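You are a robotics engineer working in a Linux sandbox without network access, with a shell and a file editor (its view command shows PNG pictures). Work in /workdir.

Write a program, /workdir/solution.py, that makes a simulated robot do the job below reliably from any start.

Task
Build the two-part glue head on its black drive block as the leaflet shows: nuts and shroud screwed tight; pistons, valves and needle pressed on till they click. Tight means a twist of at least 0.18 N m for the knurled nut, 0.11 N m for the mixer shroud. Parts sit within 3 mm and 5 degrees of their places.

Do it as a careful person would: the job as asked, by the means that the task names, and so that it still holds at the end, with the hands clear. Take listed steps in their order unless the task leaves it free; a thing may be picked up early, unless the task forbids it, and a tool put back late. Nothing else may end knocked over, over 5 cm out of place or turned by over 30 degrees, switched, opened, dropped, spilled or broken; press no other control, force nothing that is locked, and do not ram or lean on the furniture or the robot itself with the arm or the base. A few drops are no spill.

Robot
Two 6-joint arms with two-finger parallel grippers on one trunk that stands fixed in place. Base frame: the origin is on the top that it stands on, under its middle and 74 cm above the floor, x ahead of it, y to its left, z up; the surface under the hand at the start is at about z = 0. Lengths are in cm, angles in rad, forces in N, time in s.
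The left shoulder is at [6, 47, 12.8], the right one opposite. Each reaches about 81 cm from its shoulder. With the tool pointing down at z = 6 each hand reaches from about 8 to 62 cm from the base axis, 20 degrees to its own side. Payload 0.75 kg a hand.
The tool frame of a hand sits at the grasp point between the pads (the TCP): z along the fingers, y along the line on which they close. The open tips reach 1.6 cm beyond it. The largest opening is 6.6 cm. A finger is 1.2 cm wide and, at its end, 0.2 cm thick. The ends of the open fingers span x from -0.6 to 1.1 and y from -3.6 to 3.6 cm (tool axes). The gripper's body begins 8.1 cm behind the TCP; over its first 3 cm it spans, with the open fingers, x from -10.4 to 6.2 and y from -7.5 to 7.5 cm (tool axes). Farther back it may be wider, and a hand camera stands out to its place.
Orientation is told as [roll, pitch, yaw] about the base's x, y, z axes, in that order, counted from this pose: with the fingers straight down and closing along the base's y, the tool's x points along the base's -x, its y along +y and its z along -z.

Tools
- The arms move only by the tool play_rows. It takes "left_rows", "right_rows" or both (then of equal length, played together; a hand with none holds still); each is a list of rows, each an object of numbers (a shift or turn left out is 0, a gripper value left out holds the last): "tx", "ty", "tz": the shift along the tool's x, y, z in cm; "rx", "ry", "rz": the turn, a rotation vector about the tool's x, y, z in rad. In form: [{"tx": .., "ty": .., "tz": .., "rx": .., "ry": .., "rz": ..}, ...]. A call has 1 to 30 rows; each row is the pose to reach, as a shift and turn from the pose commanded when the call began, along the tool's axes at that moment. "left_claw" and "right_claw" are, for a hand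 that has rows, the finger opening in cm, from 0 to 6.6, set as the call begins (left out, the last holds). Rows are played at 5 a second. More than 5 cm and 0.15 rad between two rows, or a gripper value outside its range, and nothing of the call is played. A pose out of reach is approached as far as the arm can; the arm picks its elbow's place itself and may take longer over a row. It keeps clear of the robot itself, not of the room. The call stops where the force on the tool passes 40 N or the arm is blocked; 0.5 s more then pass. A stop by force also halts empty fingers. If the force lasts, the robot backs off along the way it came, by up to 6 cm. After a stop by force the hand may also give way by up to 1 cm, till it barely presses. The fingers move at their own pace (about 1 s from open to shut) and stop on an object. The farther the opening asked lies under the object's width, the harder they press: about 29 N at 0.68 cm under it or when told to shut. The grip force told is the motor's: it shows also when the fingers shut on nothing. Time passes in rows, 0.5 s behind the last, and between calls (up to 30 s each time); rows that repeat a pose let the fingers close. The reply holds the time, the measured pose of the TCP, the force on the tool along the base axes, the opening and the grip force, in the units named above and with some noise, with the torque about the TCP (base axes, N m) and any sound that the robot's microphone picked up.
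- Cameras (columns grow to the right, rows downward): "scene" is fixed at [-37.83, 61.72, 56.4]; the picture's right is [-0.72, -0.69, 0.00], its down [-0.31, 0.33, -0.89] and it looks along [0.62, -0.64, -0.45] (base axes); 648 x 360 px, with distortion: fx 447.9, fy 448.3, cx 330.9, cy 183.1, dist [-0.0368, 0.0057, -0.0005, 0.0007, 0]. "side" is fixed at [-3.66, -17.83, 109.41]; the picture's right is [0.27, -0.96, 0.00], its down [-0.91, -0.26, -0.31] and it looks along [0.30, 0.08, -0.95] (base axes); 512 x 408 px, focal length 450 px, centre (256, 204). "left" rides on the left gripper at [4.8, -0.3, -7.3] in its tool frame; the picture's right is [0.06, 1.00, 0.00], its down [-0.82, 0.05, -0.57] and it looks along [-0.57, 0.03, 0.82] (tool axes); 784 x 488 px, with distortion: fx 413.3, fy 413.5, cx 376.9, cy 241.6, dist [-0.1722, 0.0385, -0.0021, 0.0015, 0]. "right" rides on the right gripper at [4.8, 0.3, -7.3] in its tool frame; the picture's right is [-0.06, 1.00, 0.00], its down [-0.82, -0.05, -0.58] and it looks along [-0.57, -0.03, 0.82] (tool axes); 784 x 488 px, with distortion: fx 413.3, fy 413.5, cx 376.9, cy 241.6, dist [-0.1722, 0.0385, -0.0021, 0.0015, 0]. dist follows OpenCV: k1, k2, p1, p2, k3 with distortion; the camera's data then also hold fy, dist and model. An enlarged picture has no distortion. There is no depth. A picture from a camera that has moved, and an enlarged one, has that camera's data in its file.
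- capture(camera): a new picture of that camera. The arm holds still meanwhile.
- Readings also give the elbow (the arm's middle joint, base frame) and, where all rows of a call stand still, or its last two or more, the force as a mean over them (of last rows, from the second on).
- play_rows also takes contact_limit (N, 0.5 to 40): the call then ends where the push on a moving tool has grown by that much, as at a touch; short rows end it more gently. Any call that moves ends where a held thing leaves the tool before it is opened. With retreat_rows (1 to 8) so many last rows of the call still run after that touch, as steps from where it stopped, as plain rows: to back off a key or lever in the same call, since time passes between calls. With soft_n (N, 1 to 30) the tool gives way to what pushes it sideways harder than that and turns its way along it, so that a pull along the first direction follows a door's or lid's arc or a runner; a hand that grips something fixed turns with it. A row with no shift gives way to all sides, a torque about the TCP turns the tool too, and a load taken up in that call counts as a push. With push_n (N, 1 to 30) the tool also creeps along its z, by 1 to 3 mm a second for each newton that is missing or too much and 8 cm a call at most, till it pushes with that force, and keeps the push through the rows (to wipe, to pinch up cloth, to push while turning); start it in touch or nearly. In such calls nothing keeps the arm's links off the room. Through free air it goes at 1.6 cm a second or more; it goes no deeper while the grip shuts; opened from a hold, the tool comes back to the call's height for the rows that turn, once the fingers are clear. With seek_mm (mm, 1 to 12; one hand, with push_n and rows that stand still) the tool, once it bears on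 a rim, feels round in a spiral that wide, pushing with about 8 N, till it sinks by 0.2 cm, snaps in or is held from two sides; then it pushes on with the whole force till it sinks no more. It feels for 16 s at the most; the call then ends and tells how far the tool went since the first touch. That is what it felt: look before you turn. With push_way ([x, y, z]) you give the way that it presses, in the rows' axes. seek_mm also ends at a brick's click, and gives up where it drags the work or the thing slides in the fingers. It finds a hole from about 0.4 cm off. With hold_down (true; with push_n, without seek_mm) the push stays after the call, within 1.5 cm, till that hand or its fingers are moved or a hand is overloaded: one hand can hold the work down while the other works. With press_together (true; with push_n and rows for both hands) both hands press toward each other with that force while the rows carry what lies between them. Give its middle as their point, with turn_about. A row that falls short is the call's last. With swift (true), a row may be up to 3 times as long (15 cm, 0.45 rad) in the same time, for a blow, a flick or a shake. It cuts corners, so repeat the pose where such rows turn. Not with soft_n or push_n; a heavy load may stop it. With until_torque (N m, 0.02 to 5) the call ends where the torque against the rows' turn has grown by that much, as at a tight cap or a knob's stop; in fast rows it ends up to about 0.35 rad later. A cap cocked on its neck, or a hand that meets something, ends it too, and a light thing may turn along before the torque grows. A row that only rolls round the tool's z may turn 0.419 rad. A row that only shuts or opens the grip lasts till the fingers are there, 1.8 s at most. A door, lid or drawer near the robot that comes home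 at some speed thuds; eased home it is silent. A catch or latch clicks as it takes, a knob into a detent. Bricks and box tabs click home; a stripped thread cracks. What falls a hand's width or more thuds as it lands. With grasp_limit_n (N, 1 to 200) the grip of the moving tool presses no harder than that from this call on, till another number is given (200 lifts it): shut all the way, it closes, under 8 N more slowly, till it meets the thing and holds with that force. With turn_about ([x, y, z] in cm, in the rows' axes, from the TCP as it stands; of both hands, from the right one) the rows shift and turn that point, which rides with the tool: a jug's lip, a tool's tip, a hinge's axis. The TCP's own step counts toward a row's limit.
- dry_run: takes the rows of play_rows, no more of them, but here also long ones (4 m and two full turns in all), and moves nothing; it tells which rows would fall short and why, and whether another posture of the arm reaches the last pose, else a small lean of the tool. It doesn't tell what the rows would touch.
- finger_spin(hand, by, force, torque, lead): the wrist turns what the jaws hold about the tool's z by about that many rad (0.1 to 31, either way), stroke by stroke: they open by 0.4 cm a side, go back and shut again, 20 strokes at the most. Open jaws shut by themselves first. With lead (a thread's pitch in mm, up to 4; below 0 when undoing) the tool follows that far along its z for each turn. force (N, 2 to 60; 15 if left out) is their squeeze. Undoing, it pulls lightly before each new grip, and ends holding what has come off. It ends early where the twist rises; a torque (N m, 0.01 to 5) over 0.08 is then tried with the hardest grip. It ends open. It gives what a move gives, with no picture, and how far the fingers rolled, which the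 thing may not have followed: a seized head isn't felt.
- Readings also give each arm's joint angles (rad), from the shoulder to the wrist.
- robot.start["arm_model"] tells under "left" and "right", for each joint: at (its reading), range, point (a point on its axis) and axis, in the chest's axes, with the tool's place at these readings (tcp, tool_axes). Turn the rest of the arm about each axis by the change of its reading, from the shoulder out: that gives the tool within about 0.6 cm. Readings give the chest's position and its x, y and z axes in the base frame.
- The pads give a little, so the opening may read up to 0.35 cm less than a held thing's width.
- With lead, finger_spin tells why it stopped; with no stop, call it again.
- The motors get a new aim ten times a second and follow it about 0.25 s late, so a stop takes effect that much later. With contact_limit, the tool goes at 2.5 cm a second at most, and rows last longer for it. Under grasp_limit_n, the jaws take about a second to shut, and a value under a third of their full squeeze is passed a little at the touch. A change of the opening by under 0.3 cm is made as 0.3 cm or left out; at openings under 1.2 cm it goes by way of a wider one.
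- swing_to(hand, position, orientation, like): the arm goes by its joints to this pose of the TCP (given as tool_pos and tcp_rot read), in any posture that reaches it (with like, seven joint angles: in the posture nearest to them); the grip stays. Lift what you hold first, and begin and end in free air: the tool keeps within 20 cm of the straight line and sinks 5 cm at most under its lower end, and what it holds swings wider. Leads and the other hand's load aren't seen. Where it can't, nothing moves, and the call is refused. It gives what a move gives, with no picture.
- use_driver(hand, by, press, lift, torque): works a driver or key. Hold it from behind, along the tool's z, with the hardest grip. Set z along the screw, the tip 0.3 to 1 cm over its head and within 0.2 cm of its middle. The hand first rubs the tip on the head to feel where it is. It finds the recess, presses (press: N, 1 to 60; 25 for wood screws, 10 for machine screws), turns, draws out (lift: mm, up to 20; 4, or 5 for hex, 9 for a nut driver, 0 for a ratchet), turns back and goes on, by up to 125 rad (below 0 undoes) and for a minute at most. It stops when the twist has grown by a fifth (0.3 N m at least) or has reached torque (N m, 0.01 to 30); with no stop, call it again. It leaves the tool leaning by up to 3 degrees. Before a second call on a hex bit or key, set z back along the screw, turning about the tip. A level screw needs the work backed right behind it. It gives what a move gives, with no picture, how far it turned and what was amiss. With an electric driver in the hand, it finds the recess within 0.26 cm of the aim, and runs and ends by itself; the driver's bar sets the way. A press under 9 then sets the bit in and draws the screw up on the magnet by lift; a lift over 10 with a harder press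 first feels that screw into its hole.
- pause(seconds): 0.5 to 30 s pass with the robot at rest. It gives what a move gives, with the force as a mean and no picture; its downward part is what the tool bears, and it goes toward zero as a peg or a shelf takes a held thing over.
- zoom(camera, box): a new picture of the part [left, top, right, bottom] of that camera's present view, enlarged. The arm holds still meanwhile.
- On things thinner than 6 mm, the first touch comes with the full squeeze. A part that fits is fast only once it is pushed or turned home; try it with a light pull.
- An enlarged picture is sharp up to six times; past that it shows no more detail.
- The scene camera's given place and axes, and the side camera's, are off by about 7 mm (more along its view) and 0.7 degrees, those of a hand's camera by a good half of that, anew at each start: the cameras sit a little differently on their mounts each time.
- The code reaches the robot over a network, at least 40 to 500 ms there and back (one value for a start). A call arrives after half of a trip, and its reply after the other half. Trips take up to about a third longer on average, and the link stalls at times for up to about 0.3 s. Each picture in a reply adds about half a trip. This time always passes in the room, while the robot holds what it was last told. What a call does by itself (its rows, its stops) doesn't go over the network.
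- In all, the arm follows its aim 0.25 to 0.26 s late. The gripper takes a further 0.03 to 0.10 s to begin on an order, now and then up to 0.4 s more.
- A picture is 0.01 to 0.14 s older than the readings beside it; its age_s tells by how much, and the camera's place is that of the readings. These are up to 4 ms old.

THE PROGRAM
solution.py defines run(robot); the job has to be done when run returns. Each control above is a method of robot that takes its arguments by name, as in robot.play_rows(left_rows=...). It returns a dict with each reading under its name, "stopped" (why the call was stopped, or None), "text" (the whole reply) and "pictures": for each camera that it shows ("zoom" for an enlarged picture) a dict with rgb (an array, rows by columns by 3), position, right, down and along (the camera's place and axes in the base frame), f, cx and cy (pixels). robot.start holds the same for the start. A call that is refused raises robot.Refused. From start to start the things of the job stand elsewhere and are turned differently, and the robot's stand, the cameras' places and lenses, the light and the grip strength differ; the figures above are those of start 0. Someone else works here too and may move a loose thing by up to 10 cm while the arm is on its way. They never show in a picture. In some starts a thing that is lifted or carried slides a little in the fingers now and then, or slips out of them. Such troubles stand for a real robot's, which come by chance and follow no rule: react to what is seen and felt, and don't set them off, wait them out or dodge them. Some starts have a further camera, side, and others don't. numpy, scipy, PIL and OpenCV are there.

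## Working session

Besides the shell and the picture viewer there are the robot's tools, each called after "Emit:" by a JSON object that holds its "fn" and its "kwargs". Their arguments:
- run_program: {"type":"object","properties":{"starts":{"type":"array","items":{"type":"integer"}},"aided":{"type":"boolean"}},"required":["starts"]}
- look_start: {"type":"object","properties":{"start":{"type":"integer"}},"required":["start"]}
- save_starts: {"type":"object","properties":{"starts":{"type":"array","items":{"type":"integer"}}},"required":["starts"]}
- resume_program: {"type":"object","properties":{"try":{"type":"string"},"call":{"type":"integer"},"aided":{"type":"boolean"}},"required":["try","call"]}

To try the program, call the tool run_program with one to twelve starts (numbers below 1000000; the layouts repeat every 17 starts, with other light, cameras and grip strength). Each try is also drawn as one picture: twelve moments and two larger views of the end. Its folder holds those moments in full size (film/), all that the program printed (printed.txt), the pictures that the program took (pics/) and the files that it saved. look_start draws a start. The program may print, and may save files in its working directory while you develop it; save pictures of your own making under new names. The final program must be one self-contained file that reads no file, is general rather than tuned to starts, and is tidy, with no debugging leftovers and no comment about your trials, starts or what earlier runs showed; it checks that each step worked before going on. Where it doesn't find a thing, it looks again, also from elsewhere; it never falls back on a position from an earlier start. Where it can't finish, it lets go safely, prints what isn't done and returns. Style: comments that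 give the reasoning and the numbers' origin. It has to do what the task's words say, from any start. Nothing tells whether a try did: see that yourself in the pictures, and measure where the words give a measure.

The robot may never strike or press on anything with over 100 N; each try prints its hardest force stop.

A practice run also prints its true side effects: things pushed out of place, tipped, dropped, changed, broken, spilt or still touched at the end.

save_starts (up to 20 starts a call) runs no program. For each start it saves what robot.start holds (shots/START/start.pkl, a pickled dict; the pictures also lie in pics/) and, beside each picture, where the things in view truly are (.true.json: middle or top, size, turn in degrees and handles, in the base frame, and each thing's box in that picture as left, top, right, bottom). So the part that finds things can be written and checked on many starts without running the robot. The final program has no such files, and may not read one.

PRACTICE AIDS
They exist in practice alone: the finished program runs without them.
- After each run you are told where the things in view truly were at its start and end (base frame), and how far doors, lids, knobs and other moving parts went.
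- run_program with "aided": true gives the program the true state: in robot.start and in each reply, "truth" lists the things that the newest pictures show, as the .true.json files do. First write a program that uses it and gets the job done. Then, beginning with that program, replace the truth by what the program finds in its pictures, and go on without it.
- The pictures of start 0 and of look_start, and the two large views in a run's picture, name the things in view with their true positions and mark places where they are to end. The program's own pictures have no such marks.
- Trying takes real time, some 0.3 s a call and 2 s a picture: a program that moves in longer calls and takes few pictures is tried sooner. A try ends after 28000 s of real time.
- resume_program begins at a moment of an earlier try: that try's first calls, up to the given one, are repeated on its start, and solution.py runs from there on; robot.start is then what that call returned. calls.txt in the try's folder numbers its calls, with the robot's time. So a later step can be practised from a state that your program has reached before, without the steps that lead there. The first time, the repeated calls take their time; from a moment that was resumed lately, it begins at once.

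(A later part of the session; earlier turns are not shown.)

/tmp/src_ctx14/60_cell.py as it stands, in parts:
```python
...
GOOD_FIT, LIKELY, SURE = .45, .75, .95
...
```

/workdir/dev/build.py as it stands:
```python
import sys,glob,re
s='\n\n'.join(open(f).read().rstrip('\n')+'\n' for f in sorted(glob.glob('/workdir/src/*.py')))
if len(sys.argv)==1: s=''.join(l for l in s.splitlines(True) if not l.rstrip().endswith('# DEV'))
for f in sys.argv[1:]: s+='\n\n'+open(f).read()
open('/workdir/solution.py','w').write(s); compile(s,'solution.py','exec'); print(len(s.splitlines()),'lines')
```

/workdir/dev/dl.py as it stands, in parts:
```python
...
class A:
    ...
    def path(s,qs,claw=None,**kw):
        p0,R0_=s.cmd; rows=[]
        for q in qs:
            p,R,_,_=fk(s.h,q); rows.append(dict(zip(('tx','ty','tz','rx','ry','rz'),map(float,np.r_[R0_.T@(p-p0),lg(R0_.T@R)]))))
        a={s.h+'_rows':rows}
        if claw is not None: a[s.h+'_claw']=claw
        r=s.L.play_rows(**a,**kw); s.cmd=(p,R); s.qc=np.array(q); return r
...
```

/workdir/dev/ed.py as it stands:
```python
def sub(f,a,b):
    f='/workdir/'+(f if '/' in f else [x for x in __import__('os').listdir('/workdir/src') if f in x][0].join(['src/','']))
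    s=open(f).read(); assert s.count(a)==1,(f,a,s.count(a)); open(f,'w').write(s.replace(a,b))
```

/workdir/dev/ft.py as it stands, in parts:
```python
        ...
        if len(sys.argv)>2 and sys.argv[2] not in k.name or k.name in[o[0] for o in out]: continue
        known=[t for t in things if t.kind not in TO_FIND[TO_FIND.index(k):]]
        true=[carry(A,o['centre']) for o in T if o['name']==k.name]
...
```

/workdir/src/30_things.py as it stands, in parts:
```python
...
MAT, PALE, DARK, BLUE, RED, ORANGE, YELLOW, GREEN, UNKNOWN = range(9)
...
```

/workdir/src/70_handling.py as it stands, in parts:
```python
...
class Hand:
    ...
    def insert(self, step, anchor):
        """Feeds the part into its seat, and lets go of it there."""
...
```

View /tmp/hues.png

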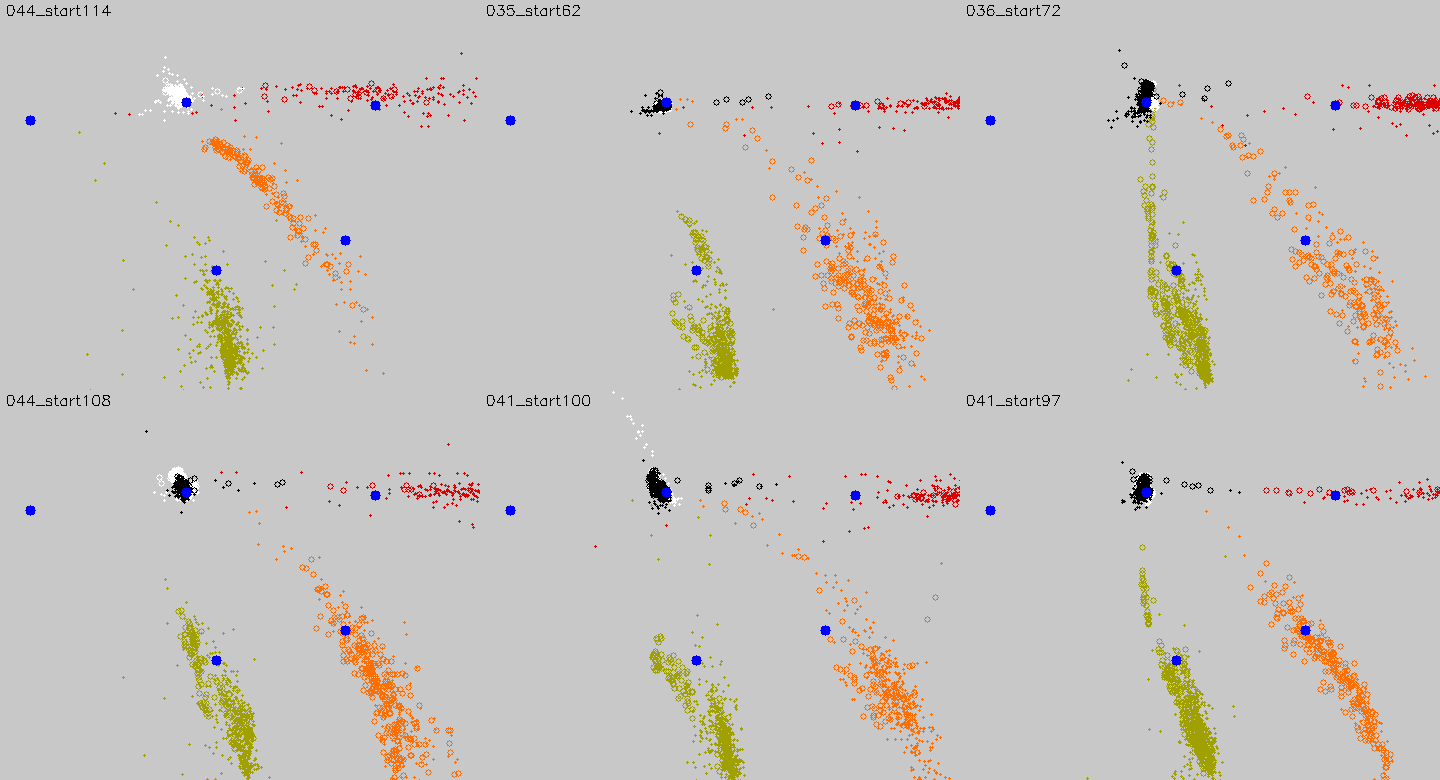

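```bash
cd /workdir && cat > /tmp/e.py <<'EOF'
import sys; sys.path.insert(0,'/workdir/dev')
from ed import sub
sub('50_view','''HUES = {MAT: (0, 0), PALE: (.52, .06), BLUE: (.1, .45), RED: (1.15, .05), ORANGE: (1.05, -.4),
        YELLOW: (.62, -.5), GREEN: (-.3, -.27)}
''','''# Orange is there twice, as it washes out in bright light.
GREY_RED = .52
HUES = [(MAT, 0, 0), (PALE, GREY_RED, .06), (BLUE, .1, .45), (RED, 1.15, .05), (ORANGE, 1.05, -.4),
        (ORANGE, .8, -.2), (YELLOW, .62, -.5), (GREEN, -.3, -.27)]
''')
sub('50_view','red *= HUES[PALE][0] /','red *= GREY_RED /')
sub('50_view','for u, v in HUES.values()], 0)','for _, u, v in HUES], 0)')
sub('50_view','np.array(list(HUES), np.uint8)[nearest]','np.array([hue[0] for hue in HUES], np.uint8)[nearest]')
sub('60_cell','''        spots, examined = list(spots), []
''','''        spots, examined, thorough = list(spots), [], len(spots) > 8
''')
sub('60_cell','''            elif rivals and rivals[0].score > LIKELY:
''','''            elif rivals and rivals[0].score > LIKELY - .15 * (thorough and not spots):   # it is nowhere else
''')
EOF
python3 /tmp/e.py && python3 dev/build.py exp/dev.py
cd dev && sed -i 's/known=\[t for t in things if t.kind not in TO_FIND\[TO_FIND.index(k):\]\]/known=[t for t in things if t.kind not in TO_FIND[TO_FIND.index(k):] and t.kind is not k]/' ft.py
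(OMP_NUM_THREADS=1 timeout 560 python3 ft.py '044*' > /tmp/ft1.txt 2>&1 & OMP_NUM_THREADS=1 timeout 560 python3 ft.py '041_start10? 035_start6[02] 035_start59 036_start7[23] 041_start9[58]' > /tmp/ft2.txt 2>&1; wait); cat /tmp/ft1.txt /tmp/ft2.txt | cut -c1-200
```

```text
2262 lines
44_start104 13 mani 1.46/0.82 barr 1.10/0.74 barr 1.12/0.43 nut 1.12/0.40 valv 0.97/0.44 shro 0.91/0.48 lar 1.12/0.58 tube 1.15/0.89 sma 1.13/0.14 need 1.13/0.00
44_start105 16 mani 1.33/0.79 barr 1.04/0.55 barr 1.17/0.40 nut 1.24/0.52 valv 0.97/0.54 shro 0.97/0.54 lar 1.09/0.60 tube 1.03/0.45 sma 1.14/0.22 need 1.15/0.19
44_start106 14 mani 1.36/0.79 barr 1.04/0.67 barr 1.13/0.39 nut 1.12/0.41 valv 0.94/0.30 shro 1.02/0.42 lar 1.09/0.58 tube 1.12/0.84 sma 1.17/0.64 need 1.14/0.13
44_start107 14 mani 1.41/0.74 barr 1.07/0.65 barr 1.16/0.43 nut 1.11/0.36 valv 0.89/0.31 shro 0.98/0.53 lar 0.97/0.48 tube 1.11/0.65 sma 1.14/0.28 need 1.11/-0.00
44_start108 14 mani 1.24/0.28 barr 1.01/0.73 barr 1.07/0.53 nut 1.08/0.45 valv 0.88/0.30 shro 0.86/0.53 lar 0.97/0.45 tube 0.94/0.34 sma 0.97/0.12 need 0.97/0.32
44_start109 14 mani 1.51/0.79 barr 1.02/0.62 barr 1.13/0.51 nut 1.12/0.45 valv 0.97/0.37 shro 1.01/0.53 lar 1.10/0.55 tube 1.10/0.56 sma 1.11/0.19 need 1.11/0.26
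44_start110 14 mani 1.44/0.77 barr 1.09/0.62 barr 1.16/0.74 nut 1.13/0.48 valv 0.99/0.31 shro 0.95/0.33 lar 1.11/0.43 tube 1.19/0.58 sma 1.11/0.36 need 1.04/0.09
44_start111 15 mani 1.20/0.59 barr 1.02/0.56 barr 1.07/0.50 nut 0.99/0.47 valv 0.89/0.51 shro 0.84/0.55 lar 1.07/0.52 tube 1.05/0.29 sma 0.97/0.29 need 1.07/-0.12
44_start112 14 mani 1.31/0.79 barr 1.01/0.55 barr 1.06/0.33 nut 1.13/0.41 valv 0.98/0.33 shro 0.88/0.59 lar 1.02/0.60 tube 1.06/0.57 sma 1.06/0.32 need 1.08/0.35
44_start113 14 mani 1.47/0.78 barr 1.10/0.75 barr 1.16/0.58 nut 1.23/0.42 valv 0.92/0.35 shro 0.97/0.42 lar 1.10/0.51 tube 0.89/0.43 sma 1.18/0.30 need 1.17/0.33
44_start114 16 mani 1.25/0.76 barr 1.02/0.51 barr 1.09/0.49 nut 1.05/0.41 valv 0.94/0.38 shro 1.05/0.22 lar 1.03/0.49 tube 1.02/0.39 sma 1.04/0.87 need 0.97/0.19
44_start115 13 mani 1.19/0.69 barr 1.08/0.55 barr 1.10/0.35 nut 1.09/0.47 valv 0.93/0.58 shro 0.96/0.56 lar 1.11/0.57 tube 1.13/0.50 sma 1.16/0.17 need 1.04/0.12
035_start59 14 mani 1.07/0.66 barr 1.00/0.60 barr 0.99/0.24 nut 0.94/0.40 valv 0.86/0.33 shro 0.83/0.26 lar 0.98/0.44 tube 1.02/0.50 sma 1.06/0.04 need 1.02/0.19
035_start60 16 mani 1.43/0.77 barr 1.07/0.67 barr 1.16/0.41 nut 1.07/0.39 valv 1.00/0.42 shro 1.01/0.64 lar 1.02/0.44 tube 1.15/0.42 sma 1.14/0.82 need 1.10/0.00
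035_start62 14 mani 1.44/0.79 barr 0.99/0.58 barr 1.05/0.47 nut 1.10/0.44 valv 0.82/0.39 shro 0.88/0.35 lar 0.99/0.43 tube 0.89/0.62 sma 1.08/0.48 need 1.04/0.50
036_start72 14 mani 1.37/0.81 barr 1.05/0.74 barr 1.09/0.35 nut 1.14/0.45 valv 0.85/0.29 shro 0.91/0.41 lar 1.06/0.56 tube 1.11/0.83 sma 1.13/0.09 need 1.03/0.11
036_start73 14 mani 1.30/0.70 barr 1.03/0.58 barr 1.06/0.48 nut 1.06/0.34 valv 0.89/0.33 shro 0.88/0.49 lar 0.94/0.46 tube 1.11/0.61 sma 1.06/0.34 need 1.07/0.08
41_start100 15 mani 1.34/0.74 barr 1.03/0.51 barr 1.06/0.38 nut 1.14/0.51 valv 0.83/0.32 shro 0.80/0.39 lar 1.04/0.56 tube 1.09/0.48 sma 1.09/0.25 need 1.00/0.13
41_start101 14 mani 1.34/0.79 barr 1.05/0.58 barr 1.06/0.41 nut 1.19/0.48 valv 0.93/0.46 shro 0.86/0.50 lar 0.96/0.62 tube 1.07/0.42 sma 1.16/0.55 need 1.13/0.32
41_start102 15 mani 1.48/0.67 barr 1.09/0.62 barr 1.14/0.43 nut 1.20/0.37 valv 0.98/0.30 shro 0.97/0.49 lar 1.06/0.65 tube 1.07/0.85 sma 1.13/0.36 need 0.98/0.22
41_start103 15 mani 1.47/0.71 barr 1.00/0.58 barr 1.02/0.29 nut 1.13/0.33 valv 0.87/0.29 shro 0.94/0.41 lar 1.05/0.60 tube 0.99/0.49 sma 1.02/0.15 need 1.05/0.35
041_start95 15 mani 1.34/0.73 barr 1.03/0.50 barr 1.04/0.31 nut 1.04/0.34 valv 0.89/0.26 shro 0.80/0.49 lar 1.03/0.45 tube 1.03/0.56 sma 1.07/0.18 need 1.02/0.12
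041_start98 13 mani 1.28/0.75 barr 1.09/0.54 barr 1.08/0.33 nut 1.08/0.40 valv 0.94/0.61 shro 0.96/0.51 lar 1.14/0.57 tube 1.10/0.54 sma 1.09/0.14 need 1.05/0.10
```

Emit:
{"fn": "run_program", "kwargs": {"starts": [108,111,114,116,117,118,119,120,121,122,123,124], "aided": true}}

```text
start 108: the program ran to its end; ended at 1020 s after 584 calls; force stops 0; side effects: none; picture: runs/045_start108/film.png
truly, at the start (base frame, cm): resin barrel middle [15.7, 25.0, 2.5], turned -27.0 degrees; hardener barrel middle [37.7, -26.2, 2.5], turned 15.0 degrees; manifold middle [32.0, 20.5, 3.0], turned -111.0 degrees; mixer tube middle [32.2, 1.2, 3.4], turned -9.0 degrees; large piston middle [11.5, 17.3, 0.9], turned -115.0 degrees; small piston middle [8.8, -2.2, 0.9], turned 152.0 degrees; knurled nut middle [15.0, 7.9, 1.1], turned 82.0 degrees; check valve middle [27.9, -12.3, 0.7], turned -141.0 degrees; knurled nut middle [26.7, -44.5, 1.1], turned 102.0 degrees; check valve middle [35.9, -7.6, 0.7], turned -40.0 degrees; mixer shroud middle [33.8, -17.3, 1.4], turned 93.0 degrees; dosing needle middle [27.4, 3.8, 0.6], turned -154.0 degrees; leaflet middle [53.0, -5.0, 13.3], turned -90.0 degrees; peg board middle [30.0, -29.5, 0.9], turned -90.0 degrees; parts box middle [56.7, 33.3, 2.3], turned -87.0 degrees; parts box middle [57.1, 44.8, 2.3], turned -90.0 degrees
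truly, at the end (base frame, cm): resin barrel middle [19.5, -5.9, 5.9], turned 81.0 degrees; hardener barrel middle [19.5, -10.1, 5.9], turned 53.0 degrees; manifold middle [19.5, -8.0, 10.9], turned -90.0 degrees; mixer tube middle [19.5, -8.0, 16.4], turned -6.0 degrees; large piston middle [19.5, -5.9, 5.5], turned 3.0 degrees; small piston middle [19.5, -10.1, 5.5], turned -175.0 degrees; knurled nut middle [19.5, -1.6, 11.5], turned 33.0 degrees; check valve middle [19.5, -10.9, 10.7], turned -36.0 degrees; knurled nut middle [19.5, -14.4, 11.5], turned 147.0 degrees; check valve middle [19.5, -5.1, 10.7], turned -5.0 degrees; mixer shroud middle [19.5, -8.0, 15.0], turned -50.0 degrees; dosing needle middle [19.5, -8.0, 20.3], turned 50.0 degrees; peg board middle [30.0, -29.5, 0.9], turned -90.0 degrees; push fitting middle [52.1, -50.3, 1.8], turned -94.0 degrees; push fitting middle [52.1, -55.3, 1.8], turned -89.0 degrees; push fitting middle [55.8, -49.8, 1.8], turned -85.0 degrees
done 12 calls 584 cpu 93 145:it is not where it was

start 111: the program ran to its end; ended at 1042 s after 598 calls; force stops 0; side effects: none; picture: runs/045_start111/film.png
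truly, at the start (base frame, cm): resin barrel middle [4.5, 24.7, 2.5], turned -27.0 degrees; hardener barrel middle [29.7, 0.7, 2.5], turned 169.0 degrees; manifold middle [31.3, 11.9, 3.0], turned 73.0 degrees; mixer tube middle [16.3, -26.8, 3.4], turned 67.0 degrees; large piston middle [18.6, 25.9, 0.9], turned -33.0 degrees; small piston middle [11.5, -7.6, 0.9], turned -11.0 degrees; knurled nut middle [24.9, 24.3, 1.1], turned -56.0 degrees; check valve middle [14.9, -19.2, 0.7], turned 30.0 degrees; knurled nut middle [23.3, -18.8, 1.1], turned 132.0 degrees; check valve middle [2.0, -27.2, 0.7], turned -143.0 degrees; mixer shroud middle [22.5, -9.4, 1.7], turned -20.0 degrees; dosing needle middle [23.0, -23.3, 0.6], turned 155.0 degrees; peg board middle [30.0, -19.5, 0.9], turned -90.0 degrees; leaflet middle [50.2, -6.1, 13.3], turned -94.0 degrees; push fitting middle [52.1, -40.3, 1.8], turned -94.0 degrees; push fitting middle [55.8, -39.8, 1.8], turned -85.0 degrees
truly, at the end (base frame, cm): resin barrel middle [19.5, 4.1, 5.9], turned -101.0 degrees; hardener barrel middle [19.5, -0.1, 5.9], turned 146.0 degrees; manifold middle [19.5, 2.0, 10.9], turned -90.0 degrees; mixer tube middle [19.5, 2.0, 16.4], turned -32.0 degrees; large piston middle [19.5, 4.1, 5.5], turned -34.0 degrees; small piston middle [19.5, -0.1, 5.5], turned 64.0 degrees; knurled nut middle [19.5, 8.4, 11.5], turned -179.0 degrees; check valve middle [19.5, 4.9, 10.7], turned -50.0 degrees; knurled nut middle [19.5, -4.4, 11.5], turned 112.0 degrees; check valve middle [19.5, -0.9, 10.7], turned 88.0 degrees; mixer shroud middle [19.5, 2.0, 15.0], turned -43.0 degrees; dosing needle middle [19.5, 2.0, 20.3], turned 6.0 degrees; push fitting middle [52.1, -40.3, 1.8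], turned -94.0 degrees; push fitting middle [52.1, -45.3, 1.8], turned -89.0 degrees; push fitting middle [52.1, -50.4, 1.8], turned -92.0 degrees; peg board middle [30.0, -19.5, 0.9], turned -90.0 degrees
done 12 calls 598 cpu 102 218:it is not where it was|230:it slipped out of the finger|504:it is not where it was

start 114: the program ran to its end; ended at 1022 s after 594 calls; force stops 0; side effects: none; picture: runs/045_start114/film.png
truly, at the start (base frame, cm): resin barrel middle [33.2, 22.5, 2.5], turned -102.0 degrees; hardener barrel middle [0.1, -22.1, 2.5], turned 147.0 degrees; manifold middle [24.5, 27.7, 3.0], turned -98.0 degrees; mixer tube middle [35.5, 5.6, 3.4], turned 52.0 degrees; large piston middle [35.4, 15.2, 0.9], turned 18.0 degrees; small piston middle [10.5, -8.7, 0.9], turned -90.0 degrees; knurled nut middle [14.9, 17.5, 1.1], turned 117.0 degrees; check valve middle [31.8, -6.2, 0.7], turned -122.0 degrees; knurled nut middle [7.6, -13.3, 1.1], turned -65.0 degrees; check valve middle [11.8, -22.8, 0.7], turned -151.0 degrees; mixer shroud middle [22.2, -35.3, 1.4], turned -85.0 degrees; dosing needle middle [16.3, -15.3, 0.6], turned -31.0 degrees; leaflet middle [50.0, 14.3, 13.3], turned -89.0 degrees; peg board middle [30.0, -19.5, 0.9], turned -90.0 degrees; parts box middle [56.7, 43.4, 2.3], turned -87.0 degrees
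truly, at the end (base frame, cm): resin barrel middle [19.5, 4.0, 5.9], turned -143.0 degrees; hardener barrel middle [19.6, -0.1, 5.9], turned 86.0 degrees; manifold middle [19.5, 2.0, 10.9], turned -90.0 degrees; mixer tube middle [19.5, 2.0, 16.4], turned 77.0 degrees; large piston middle [19.5, 4.1, 5.5], turned -17.0 degrees; small piston middle [19.5, -0.1, 5.5], turned -73.0 degrees; knurled nut middle [19.5, 8.4, 11.5], turned 37.0 degrees; check valve middle [19.5, 4.9, 10.7], turned -91.0 degrees; knurled nut middle [19.5, -4.4, 11.5], turned -70.0 degrees; check valve middle [19.5, -0.9, 10.7], turned 69.0 degrees; mixer shroud middle [19.5, 2.0, 15.0], turned -25.0 degrees; dosing needle middle [19.5, 2.0, 20.3], turned -7.0 degrees; push fitting middle [52.1, -40.3, 1.8], turned -94.0 degrees; push fitting middle [52.1, -45.3, 1.8], turned -89.0 degrees; push fitting middle [52.1, -50.4, 1.8], turned -92.0 degrees; spare fitting bin middle [54.0, -45.0, 3.5], turned -88.0 degrees
done 12 calls 594 cpu 81 387:it did not click|438:it leans in its hole

start 116: the program ran to its end; ended at 1179 s after 577 calls; force stops 0; side effects: none; picture: runs/045_start116/film.png
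truly, at the start (base frame, cm): resin barrel middle [1.4, 13.4, 2.5], turned 157.0 degrees; hardener barrel middle [0.6, -20.3, 2.5], turned 143.0 degrees; manifold middle [23.8, 0.1, 3.0], turned 133.0 degrees; mixer tube middle [28.9, -14.0, 3.4], turned -21.0 degrees; large piston middle [9.3, 27.9, 0.9], turned -46.0 degrees; small piston middle [5.2, 5.8, 0.9], turned -114.0 degrees; knurled nut middle [19.9, 18.4, 1.1], turned 147.0 degrees; check valve middle [2.8, -30.9, 0.7], turned 124.0 degrees; knurled nut middle [40.5, -37.4, 1.1], turned 87.0 degrees; check valve middle [32.3, -31.3, 0.7], turned -84.0 degrees; mixer shroud middle [20.8, -17.6, 1.4], turned -77.0 degrees; dosing needle middle [6.0, -7.0, 0.6], turned -30.0 degrees; leaflet middle [45.4, 2.6, 13.3], turned -98.0 degrees; peg board middle [25.0, -29.5, 0.9], turned -90.0 degrees; parts box middle [51.7, 33.3, 2.3], turned -87.0 degrees; push fitting middle [47.1, -50.3, 1.8], turned -94.0 degrees
truly, at the end (base frame, cm): resin barrel middle [14.5, -5.9, 5.9], turned 148.0 degrees; hardener barrel middle [14.5, -10.2, 5.9], turned 64.0 degrees; manifold middle [14.5, -8.0, 10.9], turned -90.0 degrees; mixer tube middle [14.5, -8.0, 16.4], turned -56.0 degrees; large piston middle [14.5, -5.9, 5.5], turned 6.0 degrees; small piston middle [14.5, -10.1, 5.5], turned -125.0 degrees; knurled nut middle [14.5, -1.6, 11.5], turned -176.0 degrees; check valve middle [14.5, -5.1, 10.7], turned 69.0 degrees; knurled nut middle [14.5, -14.4, 11.5], turned -28.0 degrees; check valve middle [14.5, -10.9, 10.7], turned 87.0 degrees; mixer shroud middle [14.5, -8.0, 15.0], turned 0.0 degrees; dosing needle middle [14.5, -8.0, 20.3], turned 0.0 degrees; peg board middle [25.0, -29.5, 0.9], turned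 -90.0 degrees; push fitting middle [47.1, -50.3, 1.8], turned -94.0 degrees; parts box middle [52.1, 44.8, 2.3], turned -90.0 degrees; push fitting middle [50.8, -49.8, 1.8], turned -85.0 degrees
done 12 calls 577 cpu 78

start 117: the program ran to its end; ended at 927 s after 537 calls; force stops 0; side effects: none; picture: runs/045_start117/film.png
truly, at the start (base frame, cm): resin barrel middle [31.5, 15.0, 2.5], turned -67.0 degrees; hardener barrel middle [35.9, -6.5, 2.5], turned 169.0 degrees; manifold middle [15.2, 6.6, 3.0], turned -97.0 degrees; mixer tube middle [41.6, -17.1, 3.4], turned 142.0 degrees; large piston middle [35.2, 20.4, 0.9], turned -178.0 degrees; small piston middle [37.8, 5.7, 0.9], turned -81.0 degrees; knurled nut middle [11.3, 27.7, 1.1], turned 133.0 degrees; check valve middle [18.2, -6.1, 0.7], turned 45.0 degrees; knurled nut middle [27.4, -17.5, 1.1], turned -42.0 degrees; check valve middle [36.9, -11.7, 0.7], turned -106.0 degrees; mixer shroud middle [26.5, -27.1, 1.4], turned 34.0 degrees; dosing needle middle [20.1, -16.3, 0.6], turned 137.0 degrees; leaflet middle [53.4, 7.7, 13.3], turned -85.0 degrees; peg board middle [35.0, -24.5, 0.9], turned -90.0 degrees
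truly, at the end (base frame, cm): resin barrel middle [24.5, -0.9, 5.9], turned -86.0 degrees; hardener barrel middle [24.5, -5.1, 5.9], turned 168.0 degrees; manifold middle [24.5, -3.0, 10.9], turned -90.0 degrees; mixer tube middle [24.5, -3.0, 16.4], turned 166.0 degrees; large piston middle [24.5, -0.9, 5.5], turned 157.0 degrees; small piston middle [24.5, -5.1, 5.5], turned -105.0 degrees; knurled nut middle [24.5, 3.4, 11.5], turned 105.0 degrees; check valve middle [24.5, -0.1, 10.7], turned 75.0 degrees; knurled nut middle [24.5, -9.4, 11.5], turned -55.0 degrees; check valve middle [24.5, -5.9, 10.7], turned 88.0 degrees; mixer shroud middle [24.5, -3.0, 15.0], turned -60.0 degrees; dosing needle middle [24.5, -3.0, 20.3], turned -20.0 degrees; peg board middle [35.0, -24.5, 0.9], turned -90.0 degrees; push fitting middle [57.1, -45.3, 1.8], turned -94.0 degrees; push fitting middle [57.1, -50.3, 1.8], turned -89.0 degrees; push fitting middle [57.1, -55.4, 1.8], turned -92.0 degrees
done 12 calls 537 cpu 85

start 118: the program ran to its end; ended at 987 s after 519 calls; force stops 0; side effects: none; picture: runs/045_start118/film.png
truly, at the start (base frame, cm): resin barrel middle [39.1, -10.0, 2.5], turned 65.0 degrees; hardener barrel middle [16.3, -31.6, 2.5], turned 179.0 degrees; manifold middle [3.6, 24.2, 3.0], turned -79.0 degrees; mixer tube middle [15.0, -21.3, 3.4], turned -110.0 degrees; large piston middle [6.5, -8.2, 0.9], turned -104.0 degrees; small piston middle [21.5, -38.0, 0.9], turned -94.0 degrees; knurled nut middle [30.9, 27.7, 1.1], turned 118.0 degrees; check valve middle [34.2, -2.5, 0.7], turned 32.0 degrees; knurled nut middle [28.1, -38.7, 1.1], turned -95.0 degrees; check valve middle [32.8, -11.5, 0.7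], turned -156.0 degrees; mixer shroud middle [46.6, -26.5, 1.4], turned 8.0 degrees; dosing needle middle [36.7, -18.2, 0.8], turned -78.0 degrees; peg board middle [32.8, -22.9, 0.9], turned -90.0 degrees; leaflet middle [54.9, -1.1, 13.3], turned -85.0 degrees
truly, at the end (base frame, cm): resin barrel middle [24.5, -0.9, 5.9], turned 82.0 degrees; hardener barrel middle [24.5, -5.2, 5.9], turned -132.0 degrees; manifold middle [24.5, -3.0, 10.9], turned -90.0 degrees; mixer tube middle [24.5, -3.0, 16.4], turned -118.0 degrees; large piston middle [24.5, -0.9, 5.5], turned -80.0 degrees; small piston middle [24.5, -5.1, 5.5], turned -94.0 degrees; knurled nut middle [24.5, 3.4, 11.5], turned 60.0 degrees; check valve middle [24.5, -0.1, 10.7], turned 126.0 degrees; knurled nut middle [24.5, -9.4, 11.5], turned -72.0 degrees; check valve middle [24.5, -5.9, 10.7], turned 12.0 degrees; mixer shroud middle [24.5, -3.0, 15.0], turned -155.0 degrees; dosing needle middle [24.5, -3.0, 20.3], turned -68.0 degrees; peg board middle [32.8, -22.9, 0.9], turned -90.0 degrees; push fitting middle [57.1, -45.3, 1.8], turned -94.0 degrees; push fitting middle [57.1, -50.3, 1.8], turned -89.0 degrees; push fitting middle [57.1, -55.4, 1.8], turned -92.0 degrees
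done 12 calls 519 cpu 70

start 119: the program ran to its end; ended at 988 s after 587 calls; force stops 0; side effects: none; picture: runs/045_start119/film.png
truly, at the start (base frame, cm): resin barrel middle [3.7, 22.8, 2.5], turned 87.0 degrees; hardener barrel middle [39.4, -3.7, 2.5], turned 37.0 degrees; manifold middle [31.8, 17.0, 3.0], turned -30.0 degrees; mixer tube middle [20.6, -0.2, 4.2], turned 5.0 degrees; large piston middle [32.2, -3.3, 0.9], turned -14.0 degrees; small piston middle [40.1, -13.2, 0.9], turned 108.0 degrees; knurled nut middle [32.6, 25.5, 1.1], turned 178.0 degrees; check valve middle [12.2, -10.3, 0.7], turned -27.0 degrees; knurled nut middle [36.8, -38.8, 1.1], turned 77.0 degrees; check valve middle [41.3, 3.7, 0.7], turned -66.0 degrees; mixer shroud middle [12.1, -18.7, 1.4], turned -157.0 degrees; dosing needle middle [32.4, -23.1, 1.4], turned 67.0 degrees; leaflet middle [55.3, 2.9, 13.3], turned -90.0 degrees; peg board middle [30.2, -23.2, 0.9], turned -69.0 degrees; push fitting middle [57.1, -45.3, 1.8], turned -94.0 degrees; push fitting middle [57.1, -50.3, 1.8], turned -89.0 degrees
truly, at the end (base frame, cm): resin barrel middle [24.5, -0.9, 5.9], turned 178.0 degrees; hardener barrel middle [24.5, -5.1, 5.9], turned 57.0 degrees; manifold middle [24.5, -3.0, 10.9], turned -90.0 degrees; mixer tube middle [24.5, -3.0, 16.4], turned 81.0 degrees; large piston middle [24.5, -0.9, 5.5], turned -6.0 degrees; small piston middle [24.5, -5.1, 5.5], turned 130.0 degrees; knurled nut middle [24.5, 3.4, 11.5], turned 116.0 degrees; check valve middle [24.5, -5.9, 10.7], turned 121.0 degrees; knurled nut middle [24.5, -9.4, 11.5], turned 115.0 degrees; check valve middle [24.5, -0.1, 10.7], turned -78.0 degrees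; mixer shroud middle [24.5, -3.0, 15.0], turned -28.0 degrees; dosing needle middle [24.5, -3.0, 20.3], turned -40.0 degrees; peg board middle [30.1, -23.2, 0.9], turned -69.0 degrees; push fitting middle [57.1, -45.3, 1.8], turned -94.0 degrees; push fitting middle [57.1, -50.3, 1.8], turned -89.0 degrees; push fitting middle [57.1, -55.4, 1.8], turned -92.0 degrees
done 12 calls 587 cpu 80 398:it did not click|415:it is not where it was|428:it slipped out of the finger

start 120: the program ran to its end; ended at 1068 s after 567 calls; force stops 0; side effects: none; picture: runs/045_start120/film.png
truly, at the start (base frame, cm): resin barrel middle [24.3, 27.1, 2.5], turned 97.0 degrees; hardener barrel middle [27.6, -9.9, 2.5], turned -47.0 degrees; manifold middle [36.1, 24.6, 3.0], turned -119.0 degrees; mixer tube middle [16.4, 0.7, 3.4], turned 49.0 degrees; large piston middle [37.3, 3.2, 0.9], turned 49.0 degrees; small piston middle [21.5, -24.3, 0.9], turned -148.0 degrees; knurled nut middle [13.5, 18.4, 1.1], turned 78.0 degrees; check valve middle [37.5, -28.0, 0.7], turned -54.0 degrees; knurled nut middle [13.3, -29.0, 1.1], turned -14.0 degrees; check valve middle [9.0, 2.0, 0.7], turned 77.0 degrees; mixer shroud middle [21.8, -13.3, 1.4], turned 55.0 degrees; dosing needle middle [39.3, 9.0, 0.6], turned -179.0 degrees; push fitting middle [57.1, -45.4, 1.8], turned -92.0 degrees; push fitting middle [57.1, -40.3, 1.8], turned -89.0 degrees; push fitting middle [57.1, -35.3, 1.8], turned -94.0 degrees; spare fitting bin middle [59.0, -40.0, 3.5], turned -88.0 degrees
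truly, at the end (base frame, cm): resin barrel middle [24.5, 9.1, 5.9], turned 84.0 degrees; hardener barrel middle [24.5, 4.9, 5.9], turned 170.0 degrees; manifold middle [24.5, 7.0, 10.9], turned -90.0 degrees; mixer tube middle [24.5, 7.0, 16.4], turned 22.0 degrees; large piston middle [24.5, 9.1, 5.5], turned 48.0 degrees; small piston middle [24.5, 4.9, 5.5], turned -138.0 degrees; knurled nut middle [24.5, 13.4, 11.5], turned -2.0 degrees; check valve middle [24.5, 4.1, 10.7], turned -109.0 degrees; knurled nut middle [24.5, 0.6, 11.5], turned -49.0 degrees; check valve middle [24.5, 9.9, 10.7], turned -70.0 degrees; mixer shroud middle [24.5, 7.0, 15.0], turned 1.0 degrees; dosing needle middle [24.5, 7.0, 20.3], turned 23.0 degrees; push fitting middle [57.1, -40.3, 1.8], turned -89.0 degrees; push fitting middle [57.1, -45.4, 1.8], turned -92.0 degrees; push fitting middle [57.1, -35.3, 1.8], turned -94.0 degrees; peg board middle [35.0, -14.5, 0.9], turned -90.0 degrees
done 12 calls 567 cpu 75

start 121: the program ran to its end; ended at 961 s after 567 calls; force stops 0; side effects: none; picture: runs/045_start121/film.png
truly, at the start (base frame, cm): resin barrel middle [22.4, 39.5, 2.5], turned -178.0 degrees; hardener barrel middle [23.4, -16.4, 2.5], turned 121.0 degrees; manifold middle [29.1, 19.8, 3.0], turned -92.0 degrees; mixer tube middle [13.0, -18.7, 3.4], turned -12.0 degrees; large piston middle [12.3, 36.8, 0.9], turned -11.0 degrees; small piston middle [14.4, 23.5, 0.9], turned -82.0 degrees; knurled nut middle [0.4, 26.7, 1.1], turned 15.0 degrees; check valve middle [23.3, -24.5, 0.7], turned 109.0 degrees; knurled nut middle [6.0, -31.6, 1.1], turned 118.0 degrees; check valve middle [13.6, 8.4, 0.7], turned -157.0 degrees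; mixer shroud middle [26.7, 0.4, 1.4], turned 71.0 degrees; dosing needle middle [33.0, -2.0, 0.6], turned -102.0 degrees; parts box middle [56.7, 43.4, 2.3], turned -87.0 degrees; push fitting middle [52.1, -45.3, 1.8], turned -89.0 degrees; push fitting middle [52.1, -50.4, 1.8], turned -92.0 degrees; push fitting middle [52.1, -40.3, 1.8], turned -94.0 degrees
truly, at the end (base frame, cm): resin barrel middle [19.5, 4.1, 5.9], turned 166.0 degrees; hardener barrel middle [19.5, -0.1, 5.9], turned -4.0 degrees; manifold middle [19.5, 2.0, 10.9], turned -90.0 degrees; mixer tube middle [19.5, 2.0, 16.4], turned -64.0 degrees; large piston middle [19.5, 4.1, 5.5], turned 32.0 degrees; small piston middle [19.5, -0.1, 5.5], turned -73.0 degrees; knurled nut middle [19.5, 8.4, 11.5], turned -48.0 degrees; check valve middle [19.5, -0.9, 10.7], turned 59.0 degrees; knurled nut middle [19.5, -4.4, 11.5], turned 105.0 degrees; check valve middle [19.5, 4.9, 10.7], turned -73.0 degrees; mixer shroud middle [19.5, 2.0, 15.0], turned 114.0 degrees; dosing needle middle [19.5, 2.0, 20.3], turned 16.0 degrees; push fitting middle [52.1, -40.3, 1.8], turned -94.0 degrees; push fitting middle [52.1, -45.3, 1.8], turned -89.0 degrees; push fitting middle [52.1, -50.4, 1.8], turned -92.0 degrees; spare fitting bin middle [54.0, -45.0, 3.5], turned -88.0 degrees
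done 12 calls 567 cpu 75 477:it is not where it was

start 122: the program ran to its end; ended at 1126 s after 548 calls; force stops 0; side effects: none; picture: runs/045_start122/film.png
truly, at the start (base frame, cm): resin barrel middle [34.5, 8.3, 2.5], turned -90.0 degrees; hardener barrel middle [9.1, -6.3, 2.5], turned -2.0 degrees; manifold middle [26.3, 30.4, 3.0], turned -21.0 degrees; mixer tube middle [20.8, -3.0, 4.2], turned 64.0 degrees; large piston middle [37.2, -5.6, 0.9], turned -147.0 degrees; small piston middle [22.2, -23.8, 0.9], turned 168.0 degrees; knurled nut middle [11.1, 13.7, 1.1], turned -24.0 degrees; check valve middle [42.3, -22.6, 0.7], turned 30.0 degrees; knurled nut middle [32.2, -42.9, 1.1], turned 84.0 degrees; check valve middle [30.8, -12.9, 0.7], turned 94.0 degrees; mixer shroud middle [33.6, -36.8, 1.4], turned 176.0 degrees; dosing needle middle [41.7, -4.1, 0.6], turned 78.0 degrees; peg board middle [35.0, -24.5, 0.9], turned -90.0 degrees; leaflet middle [56.1, 6.8, 13.3], turned -85.0 degrees; parts box middle [61.7, 38.3, 2.3], turned -87.0 degrees
truly, at the end (base frame, cm): resin barrel middle [24.5, -0.9, 5.9], turned -100.0 degrees; hardener barrel middle [24.5, -5.1, 5.9], turned 130.0 degrees; manifold middle [24.5, -3.0, 10.9], turned -90.0 degrees; mixer tube middle [24.5, -3.0, 16.4], turned 132.0 degrees; large piston middle [24.5, -0.9, 5.5], turned -133.0 degrees; small piston middle [24.5, -5.1, 5.5], turned -180.0 degrees; knurled nut middle [24.5, 3.4, 11.5], turned 57.0 degrees; check valve middle [24.5, -5.9, 10.7], turned -156.0 degrees; knurled nut middle [24.5, -9.4, 11.5], turned 123.0 degrees; check valve middle [24.5, -0.1, 10.7], turned 41.0 degrees; mixer shroud middle [24.5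, -3.0, 15.0], turned -90.0 degrees; dosing needle middle [24.5, -3.0, 20.3], turned -19.0 degrees; peg board middle [35.0, -24.5, 0.9], turned -90.0 degrees; push fitting middle [57.1, -45.3, 1.8], turned -94.0 degrees; push fitting middle [57.1, -50.3, 1.8], turned -89.0 degrees; push fitting middle [57.1, -55.4, 1.8], turned -92.0 degrees
done 12 calls 548 cpu 80 208:the hand was stopped on its |209:it slipped out of the finger|400:it slipped out of the finger

start 123: the program ran to its end; ended at 1052 s after 616 calls; force stops 0; side effects: none; picture: runs/045_start123/film.png
truly, at the start (base frame, cm): resin barrel middle [14.7, 23.2, 2.5], turned -98.0 degrees; hardener barrel middle [35.7, -9.9, 2.5], turned -3.0 degrees; manifold middle [36.4, 20.8, 3.0], turned 93.0 degrees; mixer tube middle [13.2, -3.6, 3.4], turned -24.0 degrees; large piston middle [15.8, -10.7, 0.9], turned -21.0 degrees; small piston middle [36.9, 4.9, 0.9], turned -120.0 degrees; knurled nut middle [23.9, 21.2, 1.1], turned 89.0 degrees; check valve middle [32.2, -4.3, 0.7], turned 101.0 degrees; knurled nut middle [5.3, -13.4, 1.1], turned 160.0 degrees; check valve middle [44.8, -30.6, 0.7], turned 162.0 degrees; mixer shroud middle [27.5, -37.4, 1.4], turned 2.0 degrees; dosing needle middle [39.5, -31.5, 0.6], turned -131.0 degrees; leaflet middle [53.7, -2.7, 13.3], turned -85.0 degrees; peg board middle [35.0, -24.5, 0.9], turned -90.0 degrees; parts box middle [61.7, 38.3, 2.3], turned -87.0 degrees
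truly, at the end (base frame, cm): resin barrel middle [24.5, -0.9, 5.9], turned -120.0 degrees; hardener barrel middle [24.5, -5.1, 5.9], turned 10.0 degrees; manifold middle [24.5, -3.0, 10.9], turned -90.0 degrees; mixer tube middle [24.5, -3.0, 16.4], turned -100.0 degrees; large piston middle [24.5, -0.9, 5.5], turned 99.0 degrees; small piston middle [24.5, -5.1, 5.5], turned -144.0 degrees; knurled nut middle [24.5, 3.4, 11.5], turned 31.0 degrees; check valve middle [24.5, -0.1, 10.7], turned 60.0 degrees; knurled nut middle [24.5, -9.4, 11.5], turned 163.0 degrees; check valve middle [24.5, -5.9, 10.7], turned 48.0 degrees; mixer shroud middle [24.5, -3.0, 15.0], turned 4.0 degrees; dosing needle middle [24.5, -3.0, 20.3], turned -5.0 degrees; peg board middle [35.0, -24.5, 0.9], turned -90.0 degrees; push fitting middle [57.1, -45.3, 1.8], turned -94.0 degrees; push fitting middle [57.1, -50.3, 1.8], turned -89.0 degrees; push fitting middle [57.1, -55.4, 1.8], turned -92.0 degrees
done 12 calls 616 cpu 84 131:it did not go in|175:it did not go in|407:it leans in its hole|520:the hand was stopped on its |521:it slipped out of the finger

start 124: the program ran to its end; ended at 908 s after 537 calls; force stops 0; side effects: none; picture: runs/045_start124/film.png
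truly, at the start (base frame, cm): resin barrel middle [5.9, 21.3, 2.5], turned 38.0 degrees; hardener barrel middle [12.2, -18.4, 2.5], turned 14.0 degrees; manifold middle [26.8, 34.4, 3.0], turned -75.0 degrees; mixer tube middle [34.5, 27.4, 3.4], turned 147.0 degrees; large piston middle [15.5, 8.2, 0.9], turned -49.0 degrees; small piston middle [33.5, -7.2, 0.9], turned -23.0 degrees; knurled nut middle [32.7, 21.8, 1.1], turned 138.0 degrees; check valve middle [13.5, 1.0, 0.7], turned -47.0 degrees; knurled nut middle [33.2, -19.4, 1.1], turned -28.0 degrees; check valve middle [18.2, -5.7, 0.7], turned 118.0 degrees; mixer shroud middle [30.9, -28.2, 1.4], turned 23.0 degrees; dosing needle middle [35.1, 10.5, 0.6], turned 42.0 degrees; push fitting middle [57.1, -45.4, 1.8], turned -92.0 degrees; push fitting middle [57.1, -40.3, 1.8], turned -89.0 degrees; push fitting middle [57.1, -35.3, 1.8], turned -94.0 degrees; spare fitting bin middle [59.0, -40.0, 3.5], turned -88.0 degrees
truly, at the end (base frame, cm): resin barrel middle [24.5, 9.1, 5.9], turned -17.0 degrees; hardener barrel middle [24.5, 4.9, 5.9], turned -68.0 degrees; manifold middle [24.5, 7.0, 10.9], turned -90.0 degrees; mixer tube middle [24.5, 7.0, 16.4], turned 125.0 degrees; large piston middle [24.5, 9.1, 5.5], turned -103.0 degrees; small piston middle [24.5, 4.9, 5.5], turned 43.0 degrees; knurled nut middle [24.5, 13.4, 11.5], turned 95.0 degrees; check valve middle [24.5, 9.9, 10.7], turned -72.0 degrees; knurled nut middle [24.5, 0.6, 11.5], turned -22.0 degrees; check valve middle [24.5, 4.1, 10.7], turned 86.0 degrees; mixer shroud middle [24.5, 7.0, 15.0], turned -28.0 degrees; dosing needle middle [24.5, 7.0, 20.3], turned 34.0 degrees; push fitting middle [57.1, -40.3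, 1.8], turned -89.0 degrees; peg board middle [26.2, -17.1, 0.9], turned -92.0 degrees; push fitting middle [57.1, -45.4, 1.8], turned -92.0 degrees; push fitting middle [57.1, -35.3, 1.8], turned -94.0 degrees
done 12 calls 537 cpu 76 104:it is not where it was|381:it did not go in
```

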